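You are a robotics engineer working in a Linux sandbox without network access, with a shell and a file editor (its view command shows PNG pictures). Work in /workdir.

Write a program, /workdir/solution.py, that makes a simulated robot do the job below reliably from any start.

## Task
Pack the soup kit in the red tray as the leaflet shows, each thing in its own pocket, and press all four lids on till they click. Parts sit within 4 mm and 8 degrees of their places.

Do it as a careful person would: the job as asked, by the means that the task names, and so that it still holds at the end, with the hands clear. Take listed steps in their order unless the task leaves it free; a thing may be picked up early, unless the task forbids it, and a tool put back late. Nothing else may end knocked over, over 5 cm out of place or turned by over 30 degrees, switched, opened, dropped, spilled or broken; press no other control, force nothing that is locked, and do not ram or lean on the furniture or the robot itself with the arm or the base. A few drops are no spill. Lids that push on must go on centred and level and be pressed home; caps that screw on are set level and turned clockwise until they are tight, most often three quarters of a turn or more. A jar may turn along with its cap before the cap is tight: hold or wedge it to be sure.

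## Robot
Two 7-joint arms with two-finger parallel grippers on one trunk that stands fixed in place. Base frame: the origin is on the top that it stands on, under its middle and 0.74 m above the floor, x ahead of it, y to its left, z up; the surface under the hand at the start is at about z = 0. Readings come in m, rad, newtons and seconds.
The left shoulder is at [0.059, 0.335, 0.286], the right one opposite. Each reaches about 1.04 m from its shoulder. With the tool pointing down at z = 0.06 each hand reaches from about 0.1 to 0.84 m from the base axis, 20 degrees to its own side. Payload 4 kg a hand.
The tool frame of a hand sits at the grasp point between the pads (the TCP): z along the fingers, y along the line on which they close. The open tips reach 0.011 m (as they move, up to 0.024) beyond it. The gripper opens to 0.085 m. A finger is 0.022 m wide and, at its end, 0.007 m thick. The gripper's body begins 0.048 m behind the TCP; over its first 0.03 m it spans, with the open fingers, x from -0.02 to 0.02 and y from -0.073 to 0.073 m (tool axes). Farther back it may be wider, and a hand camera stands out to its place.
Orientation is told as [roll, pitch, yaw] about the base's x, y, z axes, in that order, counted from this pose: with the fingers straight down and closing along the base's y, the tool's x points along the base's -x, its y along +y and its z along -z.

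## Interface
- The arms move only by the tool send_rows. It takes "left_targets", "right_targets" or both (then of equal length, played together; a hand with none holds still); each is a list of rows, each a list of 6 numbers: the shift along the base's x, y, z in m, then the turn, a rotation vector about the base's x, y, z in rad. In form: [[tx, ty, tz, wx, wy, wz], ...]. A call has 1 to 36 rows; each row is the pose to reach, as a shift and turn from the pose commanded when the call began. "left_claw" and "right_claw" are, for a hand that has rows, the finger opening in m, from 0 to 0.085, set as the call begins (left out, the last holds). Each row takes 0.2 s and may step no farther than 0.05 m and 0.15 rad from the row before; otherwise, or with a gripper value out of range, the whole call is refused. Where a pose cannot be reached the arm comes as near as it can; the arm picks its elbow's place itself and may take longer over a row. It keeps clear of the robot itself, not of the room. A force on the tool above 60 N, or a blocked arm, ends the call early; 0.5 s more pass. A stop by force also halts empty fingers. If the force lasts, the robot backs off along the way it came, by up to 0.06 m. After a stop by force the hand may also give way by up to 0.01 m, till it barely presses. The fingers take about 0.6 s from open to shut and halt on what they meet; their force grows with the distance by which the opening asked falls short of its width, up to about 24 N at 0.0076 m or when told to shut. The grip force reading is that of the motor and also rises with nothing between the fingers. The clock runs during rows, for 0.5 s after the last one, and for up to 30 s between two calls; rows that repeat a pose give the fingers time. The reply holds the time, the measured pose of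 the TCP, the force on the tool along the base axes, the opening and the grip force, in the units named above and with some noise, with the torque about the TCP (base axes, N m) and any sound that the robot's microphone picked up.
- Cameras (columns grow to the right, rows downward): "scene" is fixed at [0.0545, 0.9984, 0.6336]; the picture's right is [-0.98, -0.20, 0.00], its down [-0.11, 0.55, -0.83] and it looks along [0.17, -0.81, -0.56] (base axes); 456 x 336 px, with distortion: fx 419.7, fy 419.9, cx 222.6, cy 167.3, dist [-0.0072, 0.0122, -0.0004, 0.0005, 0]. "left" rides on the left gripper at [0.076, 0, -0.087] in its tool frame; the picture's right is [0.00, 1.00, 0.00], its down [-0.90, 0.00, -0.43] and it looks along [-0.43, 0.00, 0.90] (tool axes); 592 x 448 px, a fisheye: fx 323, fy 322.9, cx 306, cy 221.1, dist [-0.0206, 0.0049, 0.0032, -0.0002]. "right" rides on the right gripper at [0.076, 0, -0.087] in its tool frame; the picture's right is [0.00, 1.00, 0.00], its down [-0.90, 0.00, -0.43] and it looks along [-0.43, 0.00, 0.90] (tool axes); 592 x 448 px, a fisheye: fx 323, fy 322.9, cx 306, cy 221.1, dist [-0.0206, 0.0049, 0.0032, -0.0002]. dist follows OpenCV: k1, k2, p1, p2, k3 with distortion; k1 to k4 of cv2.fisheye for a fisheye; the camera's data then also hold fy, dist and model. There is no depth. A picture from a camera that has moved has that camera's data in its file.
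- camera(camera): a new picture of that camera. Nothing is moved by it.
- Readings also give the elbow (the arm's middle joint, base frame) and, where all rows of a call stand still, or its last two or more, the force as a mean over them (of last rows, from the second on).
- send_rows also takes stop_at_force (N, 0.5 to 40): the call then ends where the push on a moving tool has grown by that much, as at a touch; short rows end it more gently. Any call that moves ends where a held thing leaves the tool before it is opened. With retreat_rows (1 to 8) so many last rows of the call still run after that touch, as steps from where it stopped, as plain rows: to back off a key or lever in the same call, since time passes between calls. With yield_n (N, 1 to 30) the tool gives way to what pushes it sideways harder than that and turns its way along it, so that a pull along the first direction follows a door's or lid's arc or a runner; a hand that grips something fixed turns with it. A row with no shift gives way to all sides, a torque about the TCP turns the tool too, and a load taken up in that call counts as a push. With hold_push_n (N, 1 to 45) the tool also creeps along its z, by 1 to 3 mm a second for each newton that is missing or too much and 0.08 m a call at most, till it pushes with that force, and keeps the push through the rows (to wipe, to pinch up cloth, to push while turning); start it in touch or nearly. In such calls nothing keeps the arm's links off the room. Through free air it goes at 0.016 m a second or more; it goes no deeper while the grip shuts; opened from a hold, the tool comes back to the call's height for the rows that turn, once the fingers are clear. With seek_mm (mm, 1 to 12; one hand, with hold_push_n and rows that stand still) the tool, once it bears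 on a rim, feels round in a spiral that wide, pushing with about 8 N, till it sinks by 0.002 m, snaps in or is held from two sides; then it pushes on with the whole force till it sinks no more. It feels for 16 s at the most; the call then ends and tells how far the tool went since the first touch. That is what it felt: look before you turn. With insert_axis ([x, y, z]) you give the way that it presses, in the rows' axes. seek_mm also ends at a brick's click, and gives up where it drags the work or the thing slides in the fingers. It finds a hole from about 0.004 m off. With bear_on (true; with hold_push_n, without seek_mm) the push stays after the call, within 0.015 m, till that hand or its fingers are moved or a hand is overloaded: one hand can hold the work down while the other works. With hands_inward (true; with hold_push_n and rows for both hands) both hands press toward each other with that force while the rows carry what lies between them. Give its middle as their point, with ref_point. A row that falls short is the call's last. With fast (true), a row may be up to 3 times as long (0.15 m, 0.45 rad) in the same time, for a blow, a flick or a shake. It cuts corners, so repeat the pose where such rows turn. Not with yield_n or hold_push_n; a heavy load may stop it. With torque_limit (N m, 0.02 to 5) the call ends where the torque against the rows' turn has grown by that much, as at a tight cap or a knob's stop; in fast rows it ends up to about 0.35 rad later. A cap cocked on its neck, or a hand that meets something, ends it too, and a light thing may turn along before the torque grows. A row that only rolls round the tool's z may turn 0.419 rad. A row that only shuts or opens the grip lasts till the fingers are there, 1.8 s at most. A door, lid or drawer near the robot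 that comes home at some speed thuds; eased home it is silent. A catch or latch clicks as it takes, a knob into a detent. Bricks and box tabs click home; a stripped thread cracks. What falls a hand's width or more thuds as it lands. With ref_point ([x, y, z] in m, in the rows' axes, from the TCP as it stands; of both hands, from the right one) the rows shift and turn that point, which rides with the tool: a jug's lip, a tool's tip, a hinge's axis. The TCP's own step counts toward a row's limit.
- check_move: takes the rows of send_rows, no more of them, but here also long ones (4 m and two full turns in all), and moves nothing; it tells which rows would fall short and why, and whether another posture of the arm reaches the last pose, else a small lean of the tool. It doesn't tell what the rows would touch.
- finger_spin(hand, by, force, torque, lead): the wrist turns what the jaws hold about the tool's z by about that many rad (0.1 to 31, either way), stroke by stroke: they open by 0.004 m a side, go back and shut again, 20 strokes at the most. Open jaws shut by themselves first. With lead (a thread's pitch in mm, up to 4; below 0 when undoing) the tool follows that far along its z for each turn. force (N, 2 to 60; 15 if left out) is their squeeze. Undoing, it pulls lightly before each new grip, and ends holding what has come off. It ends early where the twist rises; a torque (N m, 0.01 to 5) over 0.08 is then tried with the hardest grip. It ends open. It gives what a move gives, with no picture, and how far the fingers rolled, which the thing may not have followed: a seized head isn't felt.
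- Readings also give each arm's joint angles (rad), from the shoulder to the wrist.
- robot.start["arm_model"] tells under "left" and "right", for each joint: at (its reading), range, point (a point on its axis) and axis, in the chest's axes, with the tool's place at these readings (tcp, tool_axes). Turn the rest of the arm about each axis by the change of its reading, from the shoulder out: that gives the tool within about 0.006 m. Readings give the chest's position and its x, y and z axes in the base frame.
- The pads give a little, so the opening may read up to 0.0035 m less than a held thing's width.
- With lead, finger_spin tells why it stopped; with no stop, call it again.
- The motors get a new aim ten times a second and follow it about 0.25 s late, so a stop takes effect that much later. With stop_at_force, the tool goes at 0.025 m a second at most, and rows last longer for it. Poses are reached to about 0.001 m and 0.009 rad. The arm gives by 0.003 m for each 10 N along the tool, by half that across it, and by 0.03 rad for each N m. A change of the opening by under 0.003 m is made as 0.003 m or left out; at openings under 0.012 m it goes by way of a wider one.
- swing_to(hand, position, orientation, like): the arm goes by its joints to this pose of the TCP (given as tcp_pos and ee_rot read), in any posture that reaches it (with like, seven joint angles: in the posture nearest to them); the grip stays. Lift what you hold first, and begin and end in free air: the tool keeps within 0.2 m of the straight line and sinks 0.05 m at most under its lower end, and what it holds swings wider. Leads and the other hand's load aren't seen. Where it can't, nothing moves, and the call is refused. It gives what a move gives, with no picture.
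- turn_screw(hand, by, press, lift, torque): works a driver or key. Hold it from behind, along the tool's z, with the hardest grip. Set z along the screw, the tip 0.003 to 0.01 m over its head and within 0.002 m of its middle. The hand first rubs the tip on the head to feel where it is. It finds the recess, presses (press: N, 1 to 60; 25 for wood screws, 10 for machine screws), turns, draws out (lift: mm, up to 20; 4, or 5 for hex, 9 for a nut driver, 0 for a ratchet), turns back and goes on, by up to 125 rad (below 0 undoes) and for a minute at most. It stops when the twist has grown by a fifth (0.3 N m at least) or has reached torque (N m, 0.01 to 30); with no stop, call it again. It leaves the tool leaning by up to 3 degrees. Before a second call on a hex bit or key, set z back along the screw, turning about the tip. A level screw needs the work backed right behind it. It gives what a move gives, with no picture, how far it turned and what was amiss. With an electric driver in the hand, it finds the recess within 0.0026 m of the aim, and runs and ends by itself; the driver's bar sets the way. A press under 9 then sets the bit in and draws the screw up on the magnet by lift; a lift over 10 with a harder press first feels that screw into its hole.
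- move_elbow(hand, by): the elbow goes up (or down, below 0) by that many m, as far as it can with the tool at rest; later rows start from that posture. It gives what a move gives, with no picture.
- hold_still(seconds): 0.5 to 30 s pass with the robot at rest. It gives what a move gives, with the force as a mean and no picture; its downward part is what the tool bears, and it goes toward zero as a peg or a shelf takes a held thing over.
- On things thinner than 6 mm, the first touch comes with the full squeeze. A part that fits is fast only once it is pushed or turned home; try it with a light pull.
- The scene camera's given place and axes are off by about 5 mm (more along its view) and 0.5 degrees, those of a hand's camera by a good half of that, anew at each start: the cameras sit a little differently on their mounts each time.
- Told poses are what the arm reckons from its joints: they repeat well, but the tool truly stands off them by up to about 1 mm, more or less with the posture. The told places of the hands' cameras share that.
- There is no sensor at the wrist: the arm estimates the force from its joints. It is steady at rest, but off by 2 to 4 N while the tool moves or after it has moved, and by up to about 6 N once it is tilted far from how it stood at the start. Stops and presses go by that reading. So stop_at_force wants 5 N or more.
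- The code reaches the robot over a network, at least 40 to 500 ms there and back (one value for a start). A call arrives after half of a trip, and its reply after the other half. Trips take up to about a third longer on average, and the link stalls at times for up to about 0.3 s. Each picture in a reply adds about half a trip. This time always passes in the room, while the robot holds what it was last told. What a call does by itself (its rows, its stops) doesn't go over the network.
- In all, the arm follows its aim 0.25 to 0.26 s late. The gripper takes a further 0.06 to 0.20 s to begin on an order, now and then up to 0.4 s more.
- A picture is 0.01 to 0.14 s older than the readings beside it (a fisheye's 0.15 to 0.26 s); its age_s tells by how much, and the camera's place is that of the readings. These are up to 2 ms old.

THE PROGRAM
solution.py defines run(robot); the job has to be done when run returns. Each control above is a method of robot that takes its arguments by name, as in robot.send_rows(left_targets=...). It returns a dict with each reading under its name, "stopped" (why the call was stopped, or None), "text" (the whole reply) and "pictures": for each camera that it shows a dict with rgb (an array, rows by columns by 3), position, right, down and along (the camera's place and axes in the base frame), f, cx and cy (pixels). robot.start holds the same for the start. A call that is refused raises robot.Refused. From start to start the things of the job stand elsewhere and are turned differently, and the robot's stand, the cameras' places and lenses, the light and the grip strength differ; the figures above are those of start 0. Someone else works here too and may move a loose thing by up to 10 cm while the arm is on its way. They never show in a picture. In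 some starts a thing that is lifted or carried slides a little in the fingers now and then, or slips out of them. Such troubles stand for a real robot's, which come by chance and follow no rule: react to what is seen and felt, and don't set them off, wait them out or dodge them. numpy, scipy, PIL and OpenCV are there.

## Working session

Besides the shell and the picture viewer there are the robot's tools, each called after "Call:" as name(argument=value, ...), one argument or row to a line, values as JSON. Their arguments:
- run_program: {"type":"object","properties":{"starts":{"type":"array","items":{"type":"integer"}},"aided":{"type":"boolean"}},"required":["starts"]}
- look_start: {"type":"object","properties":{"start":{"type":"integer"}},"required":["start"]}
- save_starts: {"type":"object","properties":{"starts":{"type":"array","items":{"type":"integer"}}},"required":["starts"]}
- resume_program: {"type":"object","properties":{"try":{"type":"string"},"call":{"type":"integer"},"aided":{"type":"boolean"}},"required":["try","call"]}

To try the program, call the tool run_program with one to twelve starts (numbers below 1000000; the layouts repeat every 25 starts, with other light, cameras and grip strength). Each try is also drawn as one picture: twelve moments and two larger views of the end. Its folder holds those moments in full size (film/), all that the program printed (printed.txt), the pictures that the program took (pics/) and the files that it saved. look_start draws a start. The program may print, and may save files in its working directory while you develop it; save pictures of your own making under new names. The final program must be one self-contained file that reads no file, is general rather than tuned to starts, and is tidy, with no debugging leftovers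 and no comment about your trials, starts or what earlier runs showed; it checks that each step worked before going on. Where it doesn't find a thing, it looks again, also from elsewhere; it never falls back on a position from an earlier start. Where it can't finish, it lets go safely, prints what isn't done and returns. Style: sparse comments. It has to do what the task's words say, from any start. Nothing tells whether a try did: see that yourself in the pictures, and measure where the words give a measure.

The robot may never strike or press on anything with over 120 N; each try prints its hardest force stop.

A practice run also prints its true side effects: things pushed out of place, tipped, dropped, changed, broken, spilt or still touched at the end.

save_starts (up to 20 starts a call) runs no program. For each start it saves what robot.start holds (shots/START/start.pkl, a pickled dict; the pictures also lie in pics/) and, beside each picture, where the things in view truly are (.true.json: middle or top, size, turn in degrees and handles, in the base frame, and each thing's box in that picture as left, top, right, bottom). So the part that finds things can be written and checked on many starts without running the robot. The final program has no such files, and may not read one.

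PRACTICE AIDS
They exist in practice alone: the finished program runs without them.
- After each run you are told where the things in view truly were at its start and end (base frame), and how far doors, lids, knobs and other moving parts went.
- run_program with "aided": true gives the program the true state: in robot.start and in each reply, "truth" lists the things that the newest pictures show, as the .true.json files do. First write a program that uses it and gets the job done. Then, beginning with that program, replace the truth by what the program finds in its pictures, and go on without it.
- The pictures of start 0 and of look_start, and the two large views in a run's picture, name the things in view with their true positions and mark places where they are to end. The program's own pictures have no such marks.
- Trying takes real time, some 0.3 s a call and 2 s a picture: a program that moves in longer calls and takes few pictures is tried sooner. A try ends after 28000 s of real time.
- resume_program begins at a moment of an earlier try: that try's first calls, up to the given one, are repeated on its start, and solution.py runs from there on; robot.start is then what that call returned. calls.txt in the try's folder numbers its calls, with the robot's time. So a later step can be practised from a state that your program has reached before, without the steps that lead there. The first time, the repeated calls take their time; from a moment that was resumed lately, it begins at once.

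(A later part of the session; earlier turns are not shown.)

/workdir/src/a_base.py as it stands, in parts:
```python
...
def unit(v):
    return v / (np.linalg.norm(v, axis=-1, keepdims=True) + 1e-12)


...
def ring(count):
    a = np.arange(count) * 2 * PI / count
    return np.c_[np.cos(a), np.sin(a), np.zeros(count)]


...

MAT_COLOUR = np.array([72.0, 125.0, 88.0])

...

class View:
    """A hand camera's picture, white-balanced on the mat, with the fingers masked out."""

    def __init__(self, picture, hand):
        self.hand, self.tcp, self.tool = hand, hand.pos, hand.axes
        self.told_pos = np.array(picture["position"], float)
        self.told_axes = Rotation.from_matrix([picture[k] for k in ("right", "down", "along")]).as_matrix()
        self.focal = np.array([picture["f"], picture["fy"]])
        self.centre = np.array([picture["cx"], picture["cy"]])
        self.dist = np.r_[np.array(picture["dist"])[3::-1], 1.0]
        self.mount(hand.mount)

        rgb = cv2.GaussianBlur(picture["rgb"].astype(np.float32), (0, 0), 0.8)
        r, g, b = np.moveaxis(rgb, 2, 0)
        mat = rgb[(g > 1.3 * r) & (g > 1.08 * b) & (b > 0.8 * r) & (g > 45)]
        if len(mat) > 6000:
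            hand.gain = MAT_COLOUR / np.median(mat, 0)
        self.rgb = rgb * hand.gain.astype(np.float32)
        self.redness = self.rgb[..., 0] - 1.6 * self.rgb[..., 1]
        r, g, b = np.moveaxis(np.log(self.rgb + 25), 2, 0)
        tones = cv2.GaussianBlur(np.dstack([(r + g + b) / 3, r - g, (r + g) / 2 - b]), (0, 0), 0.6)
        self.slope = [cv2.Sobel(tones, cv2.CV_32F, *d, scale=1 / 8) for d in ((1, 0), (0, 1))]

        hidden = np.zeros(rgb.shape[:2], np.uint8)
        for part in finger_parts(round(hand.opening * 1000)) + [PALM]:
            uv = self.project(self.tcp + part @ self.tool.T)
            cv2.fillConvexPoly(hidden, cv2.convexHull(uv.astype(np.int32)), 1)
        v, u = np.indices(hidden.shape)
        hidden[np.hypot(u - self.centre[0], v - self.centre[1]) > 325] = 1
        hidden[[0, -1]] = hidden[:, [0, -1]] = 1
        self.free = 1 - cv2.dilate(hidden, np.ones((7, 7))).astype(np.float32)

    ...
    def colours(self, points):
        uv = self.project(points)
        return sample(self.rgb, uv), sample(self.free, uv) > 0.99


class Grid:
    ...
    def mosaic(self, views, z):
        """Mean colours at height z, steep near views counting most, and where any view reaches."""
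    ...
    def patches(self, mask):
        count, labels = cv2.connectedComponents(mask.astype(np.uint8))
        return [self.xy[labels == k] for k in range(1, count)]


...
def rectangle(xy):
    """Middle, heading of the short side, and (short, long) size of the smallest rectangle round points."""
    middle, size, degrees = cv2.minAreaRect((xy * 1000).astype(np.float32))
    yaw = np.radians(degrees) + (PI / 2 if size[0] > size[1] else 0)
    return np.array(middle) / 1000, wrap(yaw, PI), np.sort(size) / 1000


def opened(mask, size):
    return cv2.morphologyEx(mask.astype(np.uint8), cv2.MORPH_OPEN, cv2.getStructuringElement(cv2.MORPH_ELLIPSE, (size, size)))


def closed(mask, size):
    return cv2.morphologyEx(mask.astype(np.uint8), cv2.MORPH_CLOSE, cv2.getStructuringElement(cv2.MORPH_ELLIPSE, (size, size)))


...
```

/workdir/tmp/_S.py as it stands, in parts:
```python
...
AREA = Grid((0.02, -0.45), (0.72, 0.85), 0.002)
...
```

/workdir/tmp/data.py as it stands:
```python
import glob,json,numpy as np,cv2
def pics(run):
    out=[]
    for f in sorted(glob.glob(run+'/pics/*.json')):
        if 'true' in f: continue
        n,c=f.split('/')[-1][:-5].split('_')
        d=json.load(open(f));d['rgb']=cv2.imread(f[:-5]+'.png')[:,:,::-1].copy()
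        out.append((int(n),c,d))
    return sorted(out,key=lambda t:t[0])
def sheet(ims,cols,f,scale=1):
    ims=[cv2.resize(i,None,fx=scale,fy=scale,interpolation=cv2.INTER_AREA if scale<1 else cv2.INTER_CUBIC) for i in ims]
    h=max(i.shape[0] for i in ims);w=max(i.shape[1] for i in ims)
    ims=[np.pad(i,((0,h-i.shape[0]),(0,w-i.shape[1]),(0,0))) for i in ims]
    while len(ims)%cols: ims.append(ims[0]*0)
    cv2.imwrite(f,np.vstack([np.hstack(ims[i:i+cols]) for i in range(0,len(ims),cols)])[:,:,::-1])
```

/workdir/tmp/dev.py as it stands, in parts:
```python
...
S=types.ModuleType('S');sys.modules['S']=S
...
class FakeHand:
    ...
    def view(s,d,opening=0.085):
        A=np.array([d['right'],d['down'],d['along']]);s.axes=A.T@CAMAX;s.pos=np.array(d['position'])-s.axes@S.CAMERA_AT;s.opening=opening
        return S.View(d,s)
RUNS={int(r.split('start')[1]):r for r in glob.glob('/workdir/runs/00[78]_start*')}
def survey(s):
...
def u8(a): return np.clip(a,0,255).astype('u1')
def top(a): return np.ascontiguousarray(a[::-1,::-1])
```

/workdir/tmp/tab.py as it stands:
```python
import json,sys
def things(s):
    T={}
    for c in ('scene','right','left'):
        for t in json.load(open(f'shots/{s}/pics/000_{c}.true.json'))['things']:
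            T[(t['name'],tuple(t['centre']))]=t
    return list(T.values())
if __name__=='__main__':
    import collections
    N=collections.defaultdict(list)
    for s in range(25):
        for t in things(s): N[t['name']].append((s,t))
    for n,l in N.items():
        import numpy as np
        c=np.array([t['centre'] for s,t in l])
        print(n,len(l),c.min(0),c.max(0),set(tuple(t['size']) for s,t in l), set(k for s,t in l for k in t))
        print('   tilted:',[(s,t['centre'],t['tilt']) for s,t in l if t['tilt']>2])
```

View /workdir/tmp/m0.png

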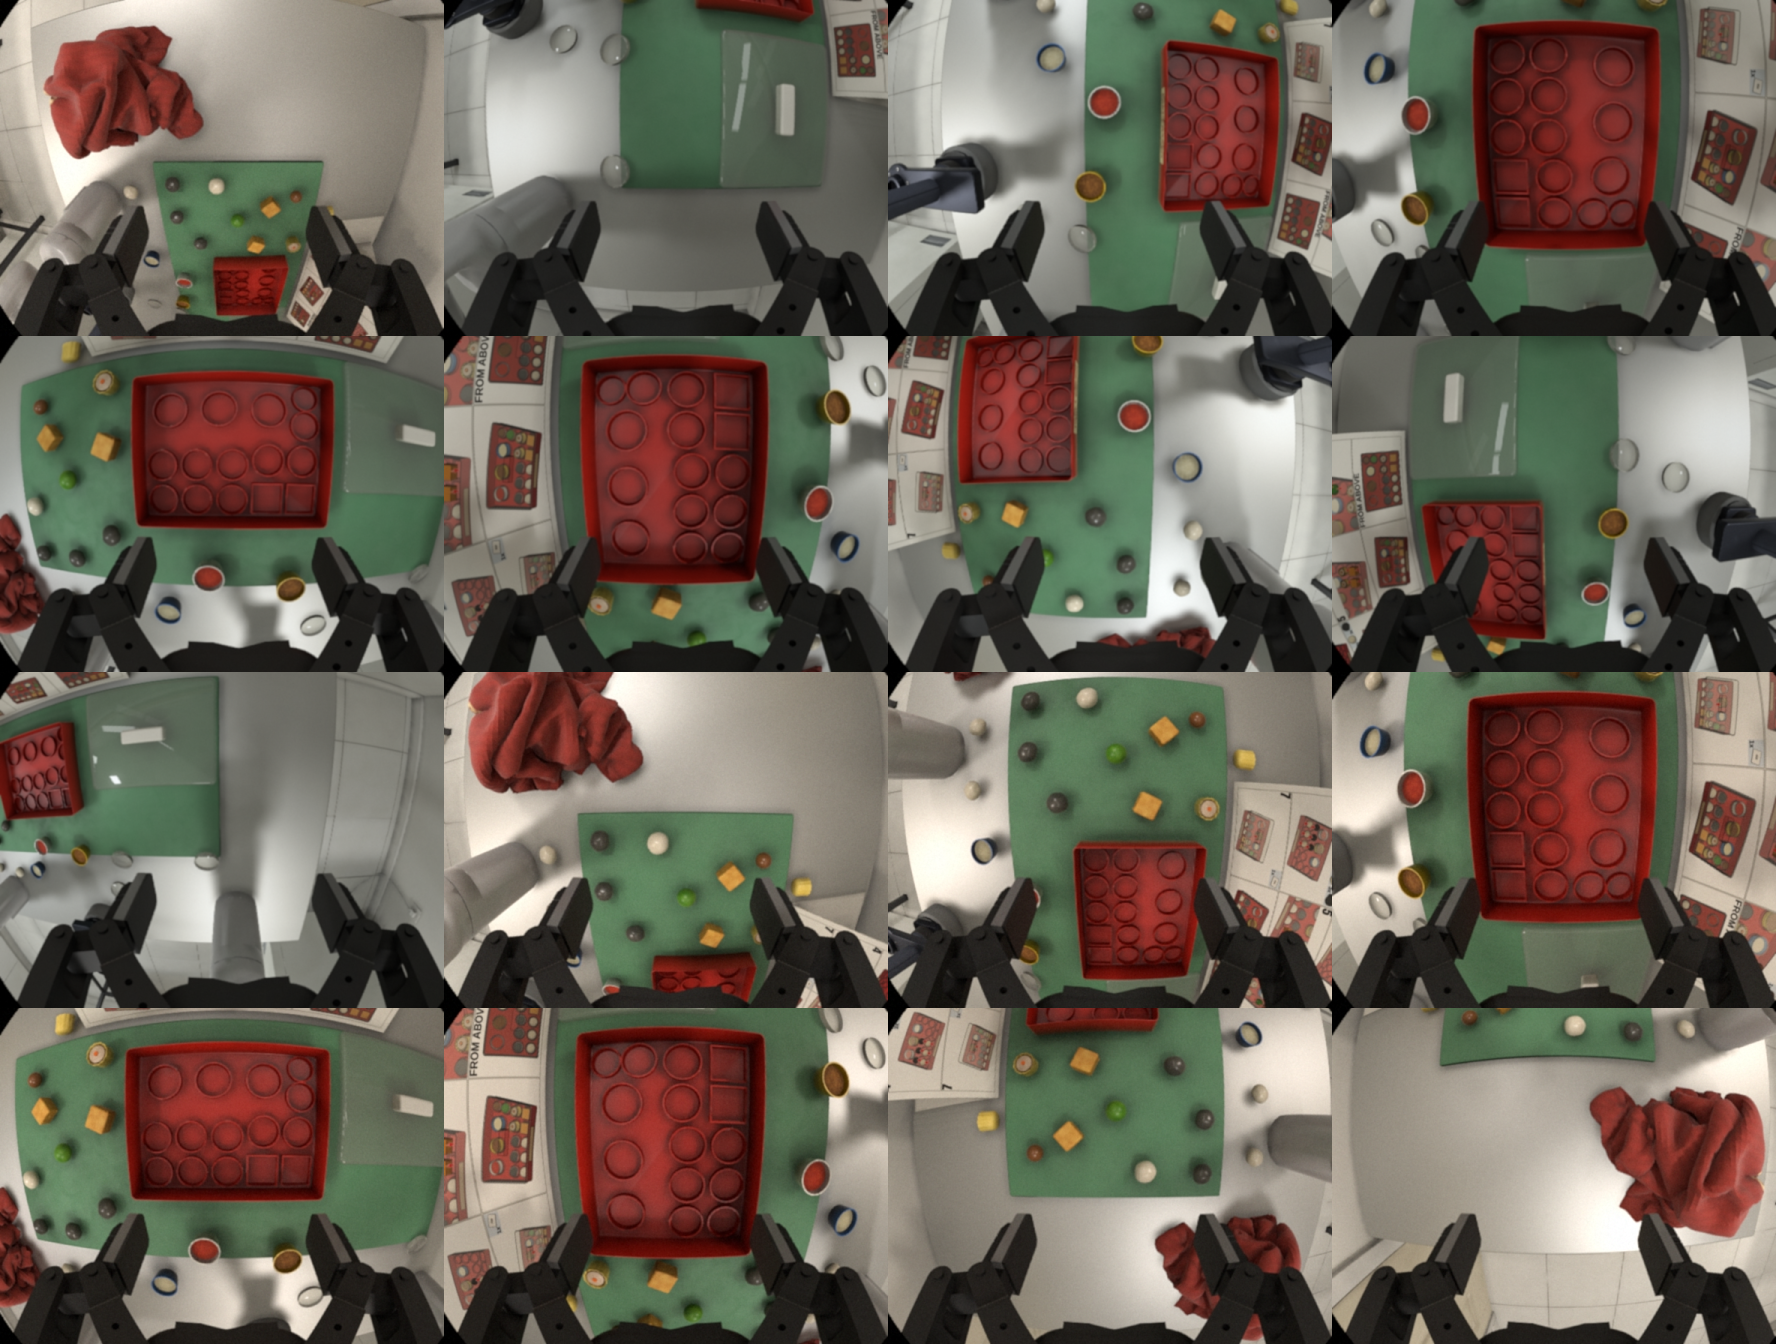

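View /workdir/tmp/m1.png

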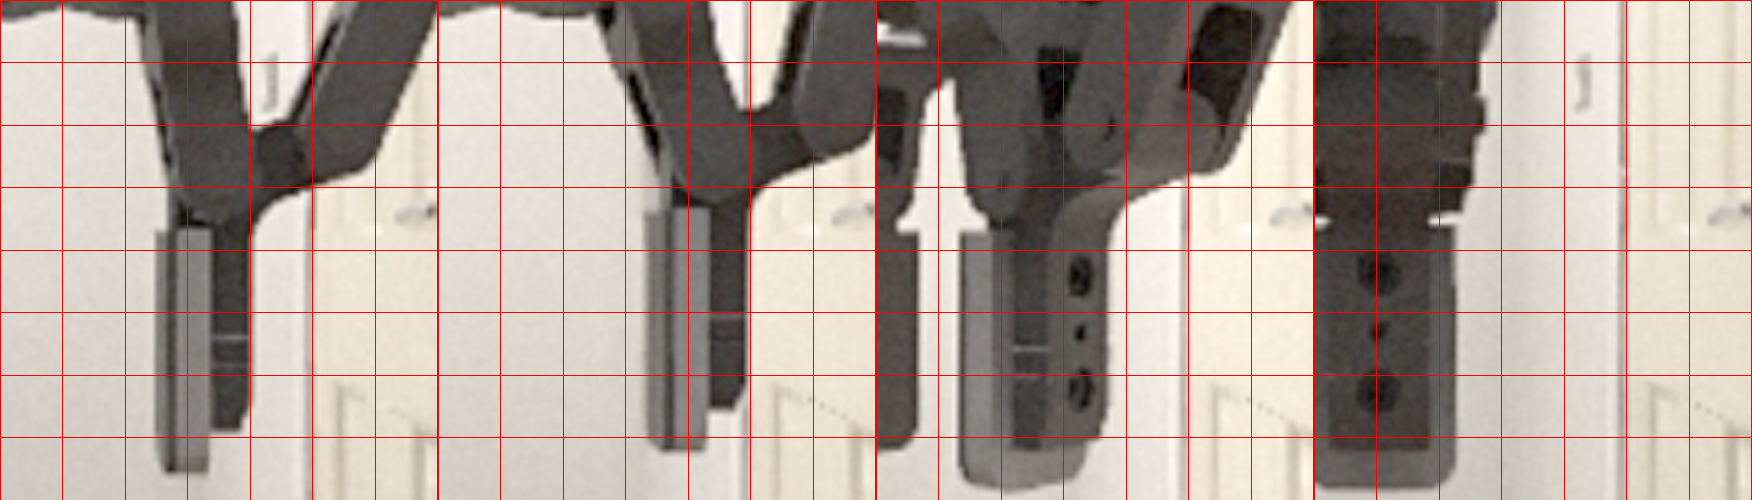

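```bash
cd /workdir; rm tmp/m0.png tmp/m1.png; cat > tmp/b.py <<'E'
from dev import *
ims=[]
for s in (2,9):
    H={n:FakeHand(n) for n in ('left','right')}
    V=[H[c].view(d) for n,c,d in pics(RUNS[s]) if n]
    rgb,seen=S.AREA.mosaic(V,0.036)
    m=S.opened(S.closed(seen & (rgb[..., 0] > 1.9 * rgb[..., 1]), 5), 9)
    ims+=[top(u8(rgb)),top(u8(rgb*m[...,None]))]
    print([(S.rectangle(xy),len(xy)) for xy in S.AREA.patches(m)])
ims+=[u8(v.rgb*(0.5+0.5*v.free[...,None])+60*(1-v.free[...,None])) for v in (V[4],V[11])]
sheet(ims,2,'tmp/m0.png')
E
python3 tmp/b.py
```

```text
[((array([0.043, 0.656]), np.float64(0.0), array([0.026, 0.036])), 202), ((array([0.16471884, 0.63079218]), np.float64(1.4219063139415642), array([0.15506523, 0.25316772])), 6524), ((array([0.07099997, 0.71700006]), np.float64(0.3217505394672229), array([0.02403331, 0.02529822])), 131), ((array([0.22200002, 0.717     ]), np.float64(0.7853981633974483), array([0.02687005, 0.04384062])), 232), ((array([0.234, 0.17 ]), np.float64(-1.5707963267948966), array([0.024, 0.024])), 129), ((array([0.38199994, 0.17199998]), np.float64(0.0), array([0.17599997, 0.22399997])), 7408), ((array([0.409, 0.07 ]), np.float64(-1.5707963267948966), array([0.02, 0.03])), 135), ((array([0.452, 0.082]), np.float64(0.0), array([0.032, 0.044])), 263)]
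[((array([0.1659003 , 0.63023895]), np.float64(1.3780954497969975), array([0.14521272, 0.25116583])), 5334), ((array([0.178, 0.421]), np.float64(-1.5707963267948966), array([0.018, 0.02 ])), 86), ((array([0.224, 0.722]), np.float64(-1.5707963267948966), array([0.028, 0.032])), 198), ((array([0.371, 0.172]), np.float64(0.0), array([0.15 , 0.228])), 6756), ((array([0.41 , 0.068]), np.float64(-1.5707963267948966), array([0.02 , 0.032])), 146), ((array([0.453, 0.083]), np.float64(0.0), array([0.038, 0.05 ])), 320), ((array([0.462, 0.236]), np.float64(0.0), array([0.02 , 0.096])), 434)]
```

View /workdir/tmp/m0.png

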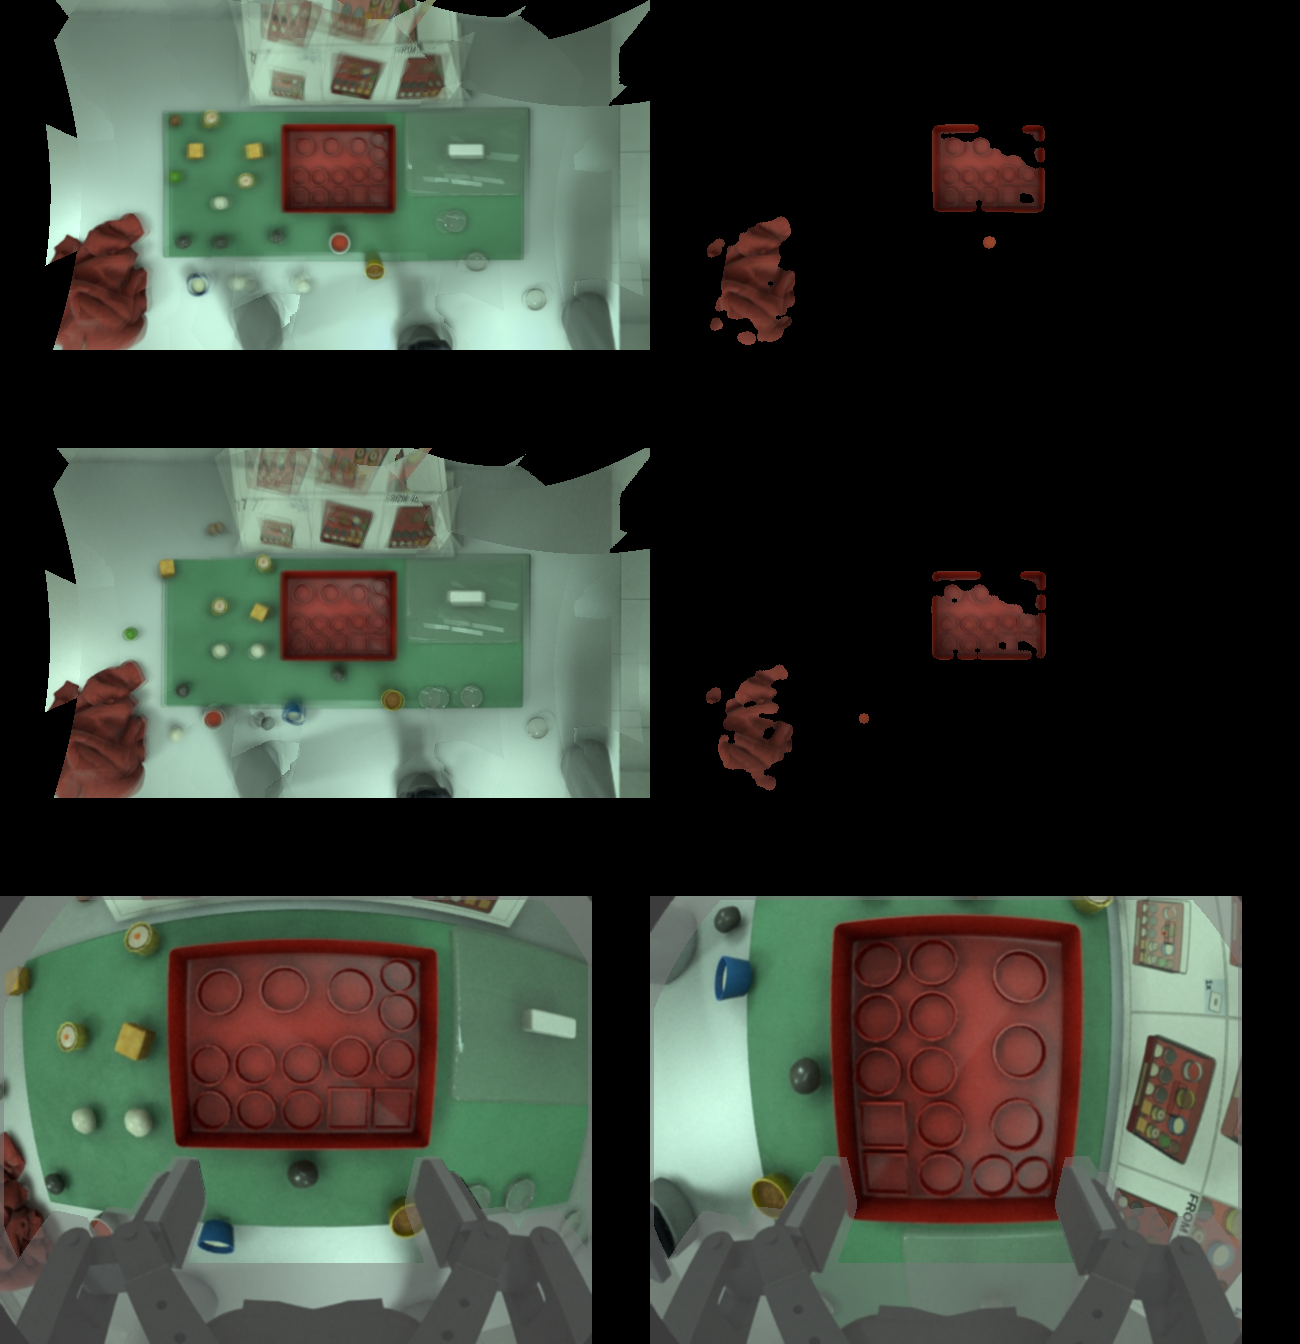

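```bash
cd /workdir; cat > tmp/b.py <<'E'
from dev import *
np.set_printoptions(suppress=True,linewidth=200,precision=2)
for s in sorted(RUNS):
  for cam in ('left','right'):
    o=[]
    for n,c,d in pics(RUNS[s]):
        if c!=cam: continue
        rgb=cv2.GaussianBlur(d['rgb'].astype('f4'),(0,0),1)[:300];r,g,b=np.moveaxis(rgb,2,0)
        mat=rgb[(g>1.3*r)&(g>1.08*b)&(b>.8*r)&(g>45)]
        gr=rgb[(rgb.max(2)<1.25*rgb.min(2))&(g>100)&(rgb.max(2)<235)]
        if len(mat)<6000 or len(gr)<6000: continue
        m=np.median(mat,0);t=np.median(gr/gr[:,1:2],0)
        o.append([m[1],m[0]/m[1],m[2]/m[1],t[0],t[2],m[0]/m[1]/t[0],m[2]/m[1]/t[2]])
    o=np.array(o);print(s,cam,np.median(o,0),o.std(0))
E
python3 tmp/b.py
```

```text
0 left [119.83   0.7    0.72   1.     0.92   0.7    0.8 ] [8.68 0.01 0.01 0.   0.01 0.01 0.01]
0 right [120.95   0.68   0.79   0.98   0.99   0.7    0.81] [5.55 0.01 0.01 0.   0.02 0.01 0.01]
2 left [90.57  0.72  0.75  1.02  0.95  0.7   0.79] [4.13 0.01 0.01 0.   0.01 0.01 0.01]
2 right [128.28   0.72   0.72   1.02   0.89   0.71   0.81] [7.38 0.01 0.   0.01 0.01 0.   0.01]
5 left [118.82   0.7    0.74   1.01   0.93   0.7    0.79] [5.91 0.01 0.01 0.01 0.01 0.01 0.01]
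5 right [123.15   0.72   0.76   1.02   0.94   0.71   0.8 ] [6.68 0.01 0.01 0.01 0.02 0.01 0.02]
8 left [113.4    0.74   0.72   1.05   0.92   0.7    0.79] [6.25 0.01 0.   0.01 0.01 0.01 0.01]
8 right [99.77  0.71  0.75  1.    0.94  0.71  0.8 ] [6.25 0.01 0.01 0.01 0.01 0.01 0.02]
9 left [123.46   0.68   0.78   0.96   0.98   0.71   0.8 ] [6.55 0.01 0.01 0.01 0.01 0.01 0.01]
9 right [112.38   0.69   0.76   0.98   0.96   0.7    0.8 ] [4.93 0.01 0.01 0.   0.01 0.01 0.01]
10 left [115.53   0.7    0.77   0.99   0.97   0.71   0.79] [6.26 0.01 0.01 0.01 0.01 0.01 0.01]
10 right [117.7    0.68   0.78   0.96   0.96   0.71   0.81] [6.31 0.01 0.01 0.02 0.02 0.02 0.02]
17 left [125.68   0.69   0.73   0.98   0.92   0.71   0.79] [12.08  0.01  0.01  0.    0.01  0.01  0.01]
17 right [121.41   0.73   0.71   1.03   0.89   0.71   0.8 ] [9.46 0.01 0.01 0.   0.01 0.01 0.01]
18 left nan nan
18 right [111.02   0.74   0.74   1.04   0.93   0.71   0.8 ] [5.21 0.01 0.   0.02 0.02 0.01 0.01]
21 left [96.05  0.71  0.74  1.01  0.93  0.7   0.8 ] [5.39 0.01 0.01 0.01 0.01 0.01 0.01]
21 right [98.69  0.73  0.72  1.05  0.92  0.69  0.8 ] [5.4  0.01 0.01 0.01 0.01 0.01 0.02]
22 left [123.12   0.74   0.75   1.04   0.95   0.71   0.79] [10.28  0.    0.01  0.    0.01  0.01  0.  ]
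22 right [112.65   0.73   0.72   1.03   0.9    0.71   0.8 ] [6.2  0.01 0.   0.01 0.01 0.01 0.01]
numpy/_core/fromnumeric.py:3860: RuntimeWarning: Mean of empty slice.
  return _methods._mean(a, axis=axis, dtype=dtype,
numpy/_core/_methods.py:144: RuntimeWarning: invalid value encountered in scalar divide
  ret = ret.dtype.type(ret / rcount)
numpy/_core/_methods.py:222: RuntimeWarning: Degrees of freedom <= 0 for slice
  ret = _var(a, axis=axis, dtype=dtype, out=out, ddof=ddof,
numpy/_core/_methods.py:180: RuntimeWarning: invalid value encountered in divide
  arrmean = um.true_divide(arrmean, div, out=arrmean,
numpy/_core/_methods.py:214: RuntimeWarning: invalid value encountered in scalar divide
  ret = ret.dtype.type(ret / rcount)
```

```bash
cd /workdir; python3 - <<'E'
p='src/a_base.py';s=open(p).read()
s=s.replace("MAT_COLOUR = np.array([72.0, 125.0, 88.0])","MAT_COLOUR = np.array([85.0, 120.0, 96.0])")
s=s.replace('''        r, g, b = np.moveaxis(rgb, 2, 0)
        mat = rgb[(g > 1.3 * r) & (g > 1.08 * b) & (b > 0.8 * r) & (g > 45)]
        if len(mat) > 6000:
            hand.gain = MAT_COLOUR / np.median(mat, 0)
''','''        for green in (1.2, 1.33):
            r, g, b = np.moveaxis(rgb * hand.gain, 2, 0)
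            mat = rgb[(g > green * r) & (g > 1.1 * b) & (b > 0.8 * r) & (g > 45)]
            if len(mat) > 6000:
                hand.gain = MAT_COLOUR / np.median(mat, 0)
''')
s=s.replace('''        r, g, b = np.moveaxis(np.log(self.rgb + 25), 2, 0)
        tones = cv2.GaussianBlur(np.dstack([(r + g + b) / 3, r - g, (r + g) / 2 - b]), (0, 0), 0.6)
        self.slope = [cv2.Sobel(tones, cv2.CV_32F, *d, scale=1 / 8) for d in ((1, 0), (0, 1))]
''','''        soft = cv2.GaussianBlur(tones(self.rgb), (0, 0), 0.6)
        self.slope = [cv2.Sobel(soft, cv2.CV_32F, *d, scale=1 / 8) for d in ((1, 0), (0, 1))]
''')
s=s.replace('''class View:''','''def tones(rgb):
    """Brightness, red against green and yellow against blue, on a log scale."""
    r, g, b = np.moveaxis(np.log(rgb + 25), -1, 0)
    return np.stack([(r + g + b) / 3, r - g, (r + g) / 2 - b], -1)


class View:''')
open(p,'w').write(s)
E
cat > tmp/a.py <<'E'
from dev import *
import time,collections
np.set_printoptions(suppress=True,linewidth=200,precision=2)
ims=[];C=collections.defaultdict(list)
for s in sorted(RUNS):
    t=time.time();V,H,t0,T=survey(s)
    print(s,*[(t*1000).round(1) for t in T],*[(h.mount*([1000]*6+[1])).round(1) for h in H.values()])
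    for t in truth(s):
        c=np.array(t['centre'])
        for v in V:
            r=S.unit(v.pos-c)
            if r[2]<0.8: continue
            e1=S.unit(np.cross(r,[1,0,0.1]));e2=np.cross(r,e1)
            R=S.ring(12)@np.array([e1,e2,r])
            if 'pot' in t['name']:
                if t['tilt']: continue
                for nm,p in (('in',c+S.ring(12)*0.008+[0,0,0.007]),('rim',c+S.ring(12)*0.0195+[0,0,0.013])):
                    rgb,f=v.colours(p)
                    if f.all(): C[t['name']+nm].append(S.tones(rgb))
            else:
                rgb,f=v.colours(c+np.vstack([R*0.004,R*0.008,R*0.011]))
                if f.all(): C[t['name']+('T' if c[2]<0.016 else '')].append(S.tones(rgb))
    for nm,p in (('mat',[0.27,-0.15,0.01]),('table',[0.13,0.15,0]),('tray',[0.39,t0[1],0.013])):
        for v in V:
            rgb,f=v.colours(p+S.ring(12)*0.02)
            if f.all(): C[nm].append(S.tones(rgb))
for k in sorted(C):
    a=np.vstack(C[k]);print(f'{k:28}',*[np.percentile(a[:,i],[8,50,92]) for i in range(3)])
E
python3 tmp/a.py
```

```text
0 [381.  172.1   9.6] [381.2 172.6   0.3] [0.  1.6 0.3 6.3 0.8 0.8 0. ] [ 0.3  1.3  0.6 -4.9 -4.3  8.8 -1.6]
2 [381.2 172.    6. ] [381.5 172.4   3.7] [ 0.7 -1.  -4.7 -1.9  5.5  3.6  0.2] [-1.2  1.9 -0.1 -1.5 -3.7  5.  -1.5]
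5 [381.6  72.9  -6.5] [381.7  72.7   4.8] [ 0.3 -1.3  3.9  0.4  0.4  3.2 -1.1] [ 1.8 -2.1  7.1 -2.9  4.6 -4.3 -1.7]
8 [382.7  71.   -5.1] [382.6  71.    5.4] [ 0.3 -1.1  2.4  2.6 -7.7  5.6 -1. ] [-2.3  1.2  1.2 -2.6  0.6 -0.6 -1.4]
9 [382.9 171.2   6.3] [382.4 172.6  -2.6] [ 0.8  1.5 -0.3 -4.4 -5.5  4.1  0.1] [-2.2  2.7  2.6 -1.4 -4.8  8.6 -1.6]
10 [381.4 172.5   5. ] [380.9 172.9   4.8] [ 0.9 -0.9  0.2 -3.  -3.7  6.5  0.2] [-0.2 -2.   2.1  1.1 -5.9  1.8 -1.3]
17 [381.3  22.1  -7.1] [381.7  22.4   4.4] [-1.3 -0.   0.7  1.9 -2.3  6.6 -0.6] [ -3.5   0.6   1.1  -5.5   1.9 -15.3  -1.6]
18 [381.7  71.1  -6. ] [381.4  71.3   5.1] [ 1.7  0.3  3.8  2.8 -1.2  7.1 -0.8] [ 2.9  1.   1.4  7.1  1.2 -5.6 -1.3]
21 [382.3 172.1   5.2] [382.3 172.7   2.4] [-2.9  0.1  2.4 -0.9 -0.2  2.  -0. ] [ 0.9  3.7  3.3 -8.1 -8.3  0.9 -1.5]
22 [382.2  73.2  -7.9] [382.   72.9   5.5] [ 0.1 -5.1  2.2 -1.6 -2.5  5.3 -0.7] [ 0.5  0.8  8.6  0.1  8.4 -5.7 -1.7]
black soup ball              [4.3  4.54 4.78] [-0.03  0.01  0.04] [0.02 0.05 0.08]
black soup ballT             [4.21 4.5  4.79] [-0.    0.02  0.04] [0.   0.04 0.07]
blue seasoning potin         [5.15 5.29 5.37] [0.02 0.04 0.06] [0.11 0.13 0.14]
blue seasoning potrim        [4.66 4.87 5.17] [-0.3  -0.14 -0.03] [-0.38 -0.22 -0.07]
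braised quail egg            [4.36 4.59 4.82] [0.02 0.28 0.33] [0.16 0.38 0.5 ]
braised quail eggT           [4.35 4.58 4.85] [0.09 0.27 0.32] [0.1  0.36 0.46]
dumpling                     [4.73 5.15 5.31] [0.09 0.12 0.28] [0.13 0.2  0.55]
dumplingT                    [5.01 5.2  5.31] [0.09 0.12 0.14] [0.48 0.56 0.64]
fried tofu piece             [4.84 5.07 5.15] [0.22 0.26 0.29] [0.61 0.66 0.72]
mat                          [4.72 4.82 4.91] [-0.31 -0.29 -0.24] [0.03 0.04 0.05]
pot lidin                    [4.87 4.95 5.32] [-0.1  -0.07  0.01] [0.   0.02 0.03]
pot lidrim                   [4.75 4.94 5.45] [-0.23 -0.06  0.02] [-0.02  0.02  0.04]
small lime                   [4.44 4.62 4.84] [-0.37 -0.33 -0.28] [0.38 0.54 0.64]
small limeT                  [4.37 4.61 4.83] [-0.34 -0.3  -0.22] [0.33 0.5  0.61]
table                        [4.91 5.29 5.6 ] [-0.02 -0.    0.02] [-0.04 -0.02  0.02]
tray                         [4.45 4.67 4.84] [0.61 0.77 0.89] [0.3  0.4  0.48]
white fish ball              [5.14 5.34 5.45] [0.02 0.04 0.06] [0.06 0.08 0.11]
white fish ballT             [4.95 5.25 5.43] [0.02 0.04 0.06] [0.06 0.08 0.11]
white seasoning potin        [4.51 4.64 4.72] [0.76 0.79 0.83] [0.55 0.58 0.62]
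white seasoning potrim       [4.91 5.18 5.41] [-0.07  0.03  0.27] [-0.01  0.03  0.17]
yellow seasoning potin       [4.5  4.62 4.71] [0.32 0.34 0.36] [0.54 0.57 0.6 ]
yellow seasoning potrim      [4.59 4.88 5.13] [0.03 0.13 0.26] [0.14 0.48 0.74]
```

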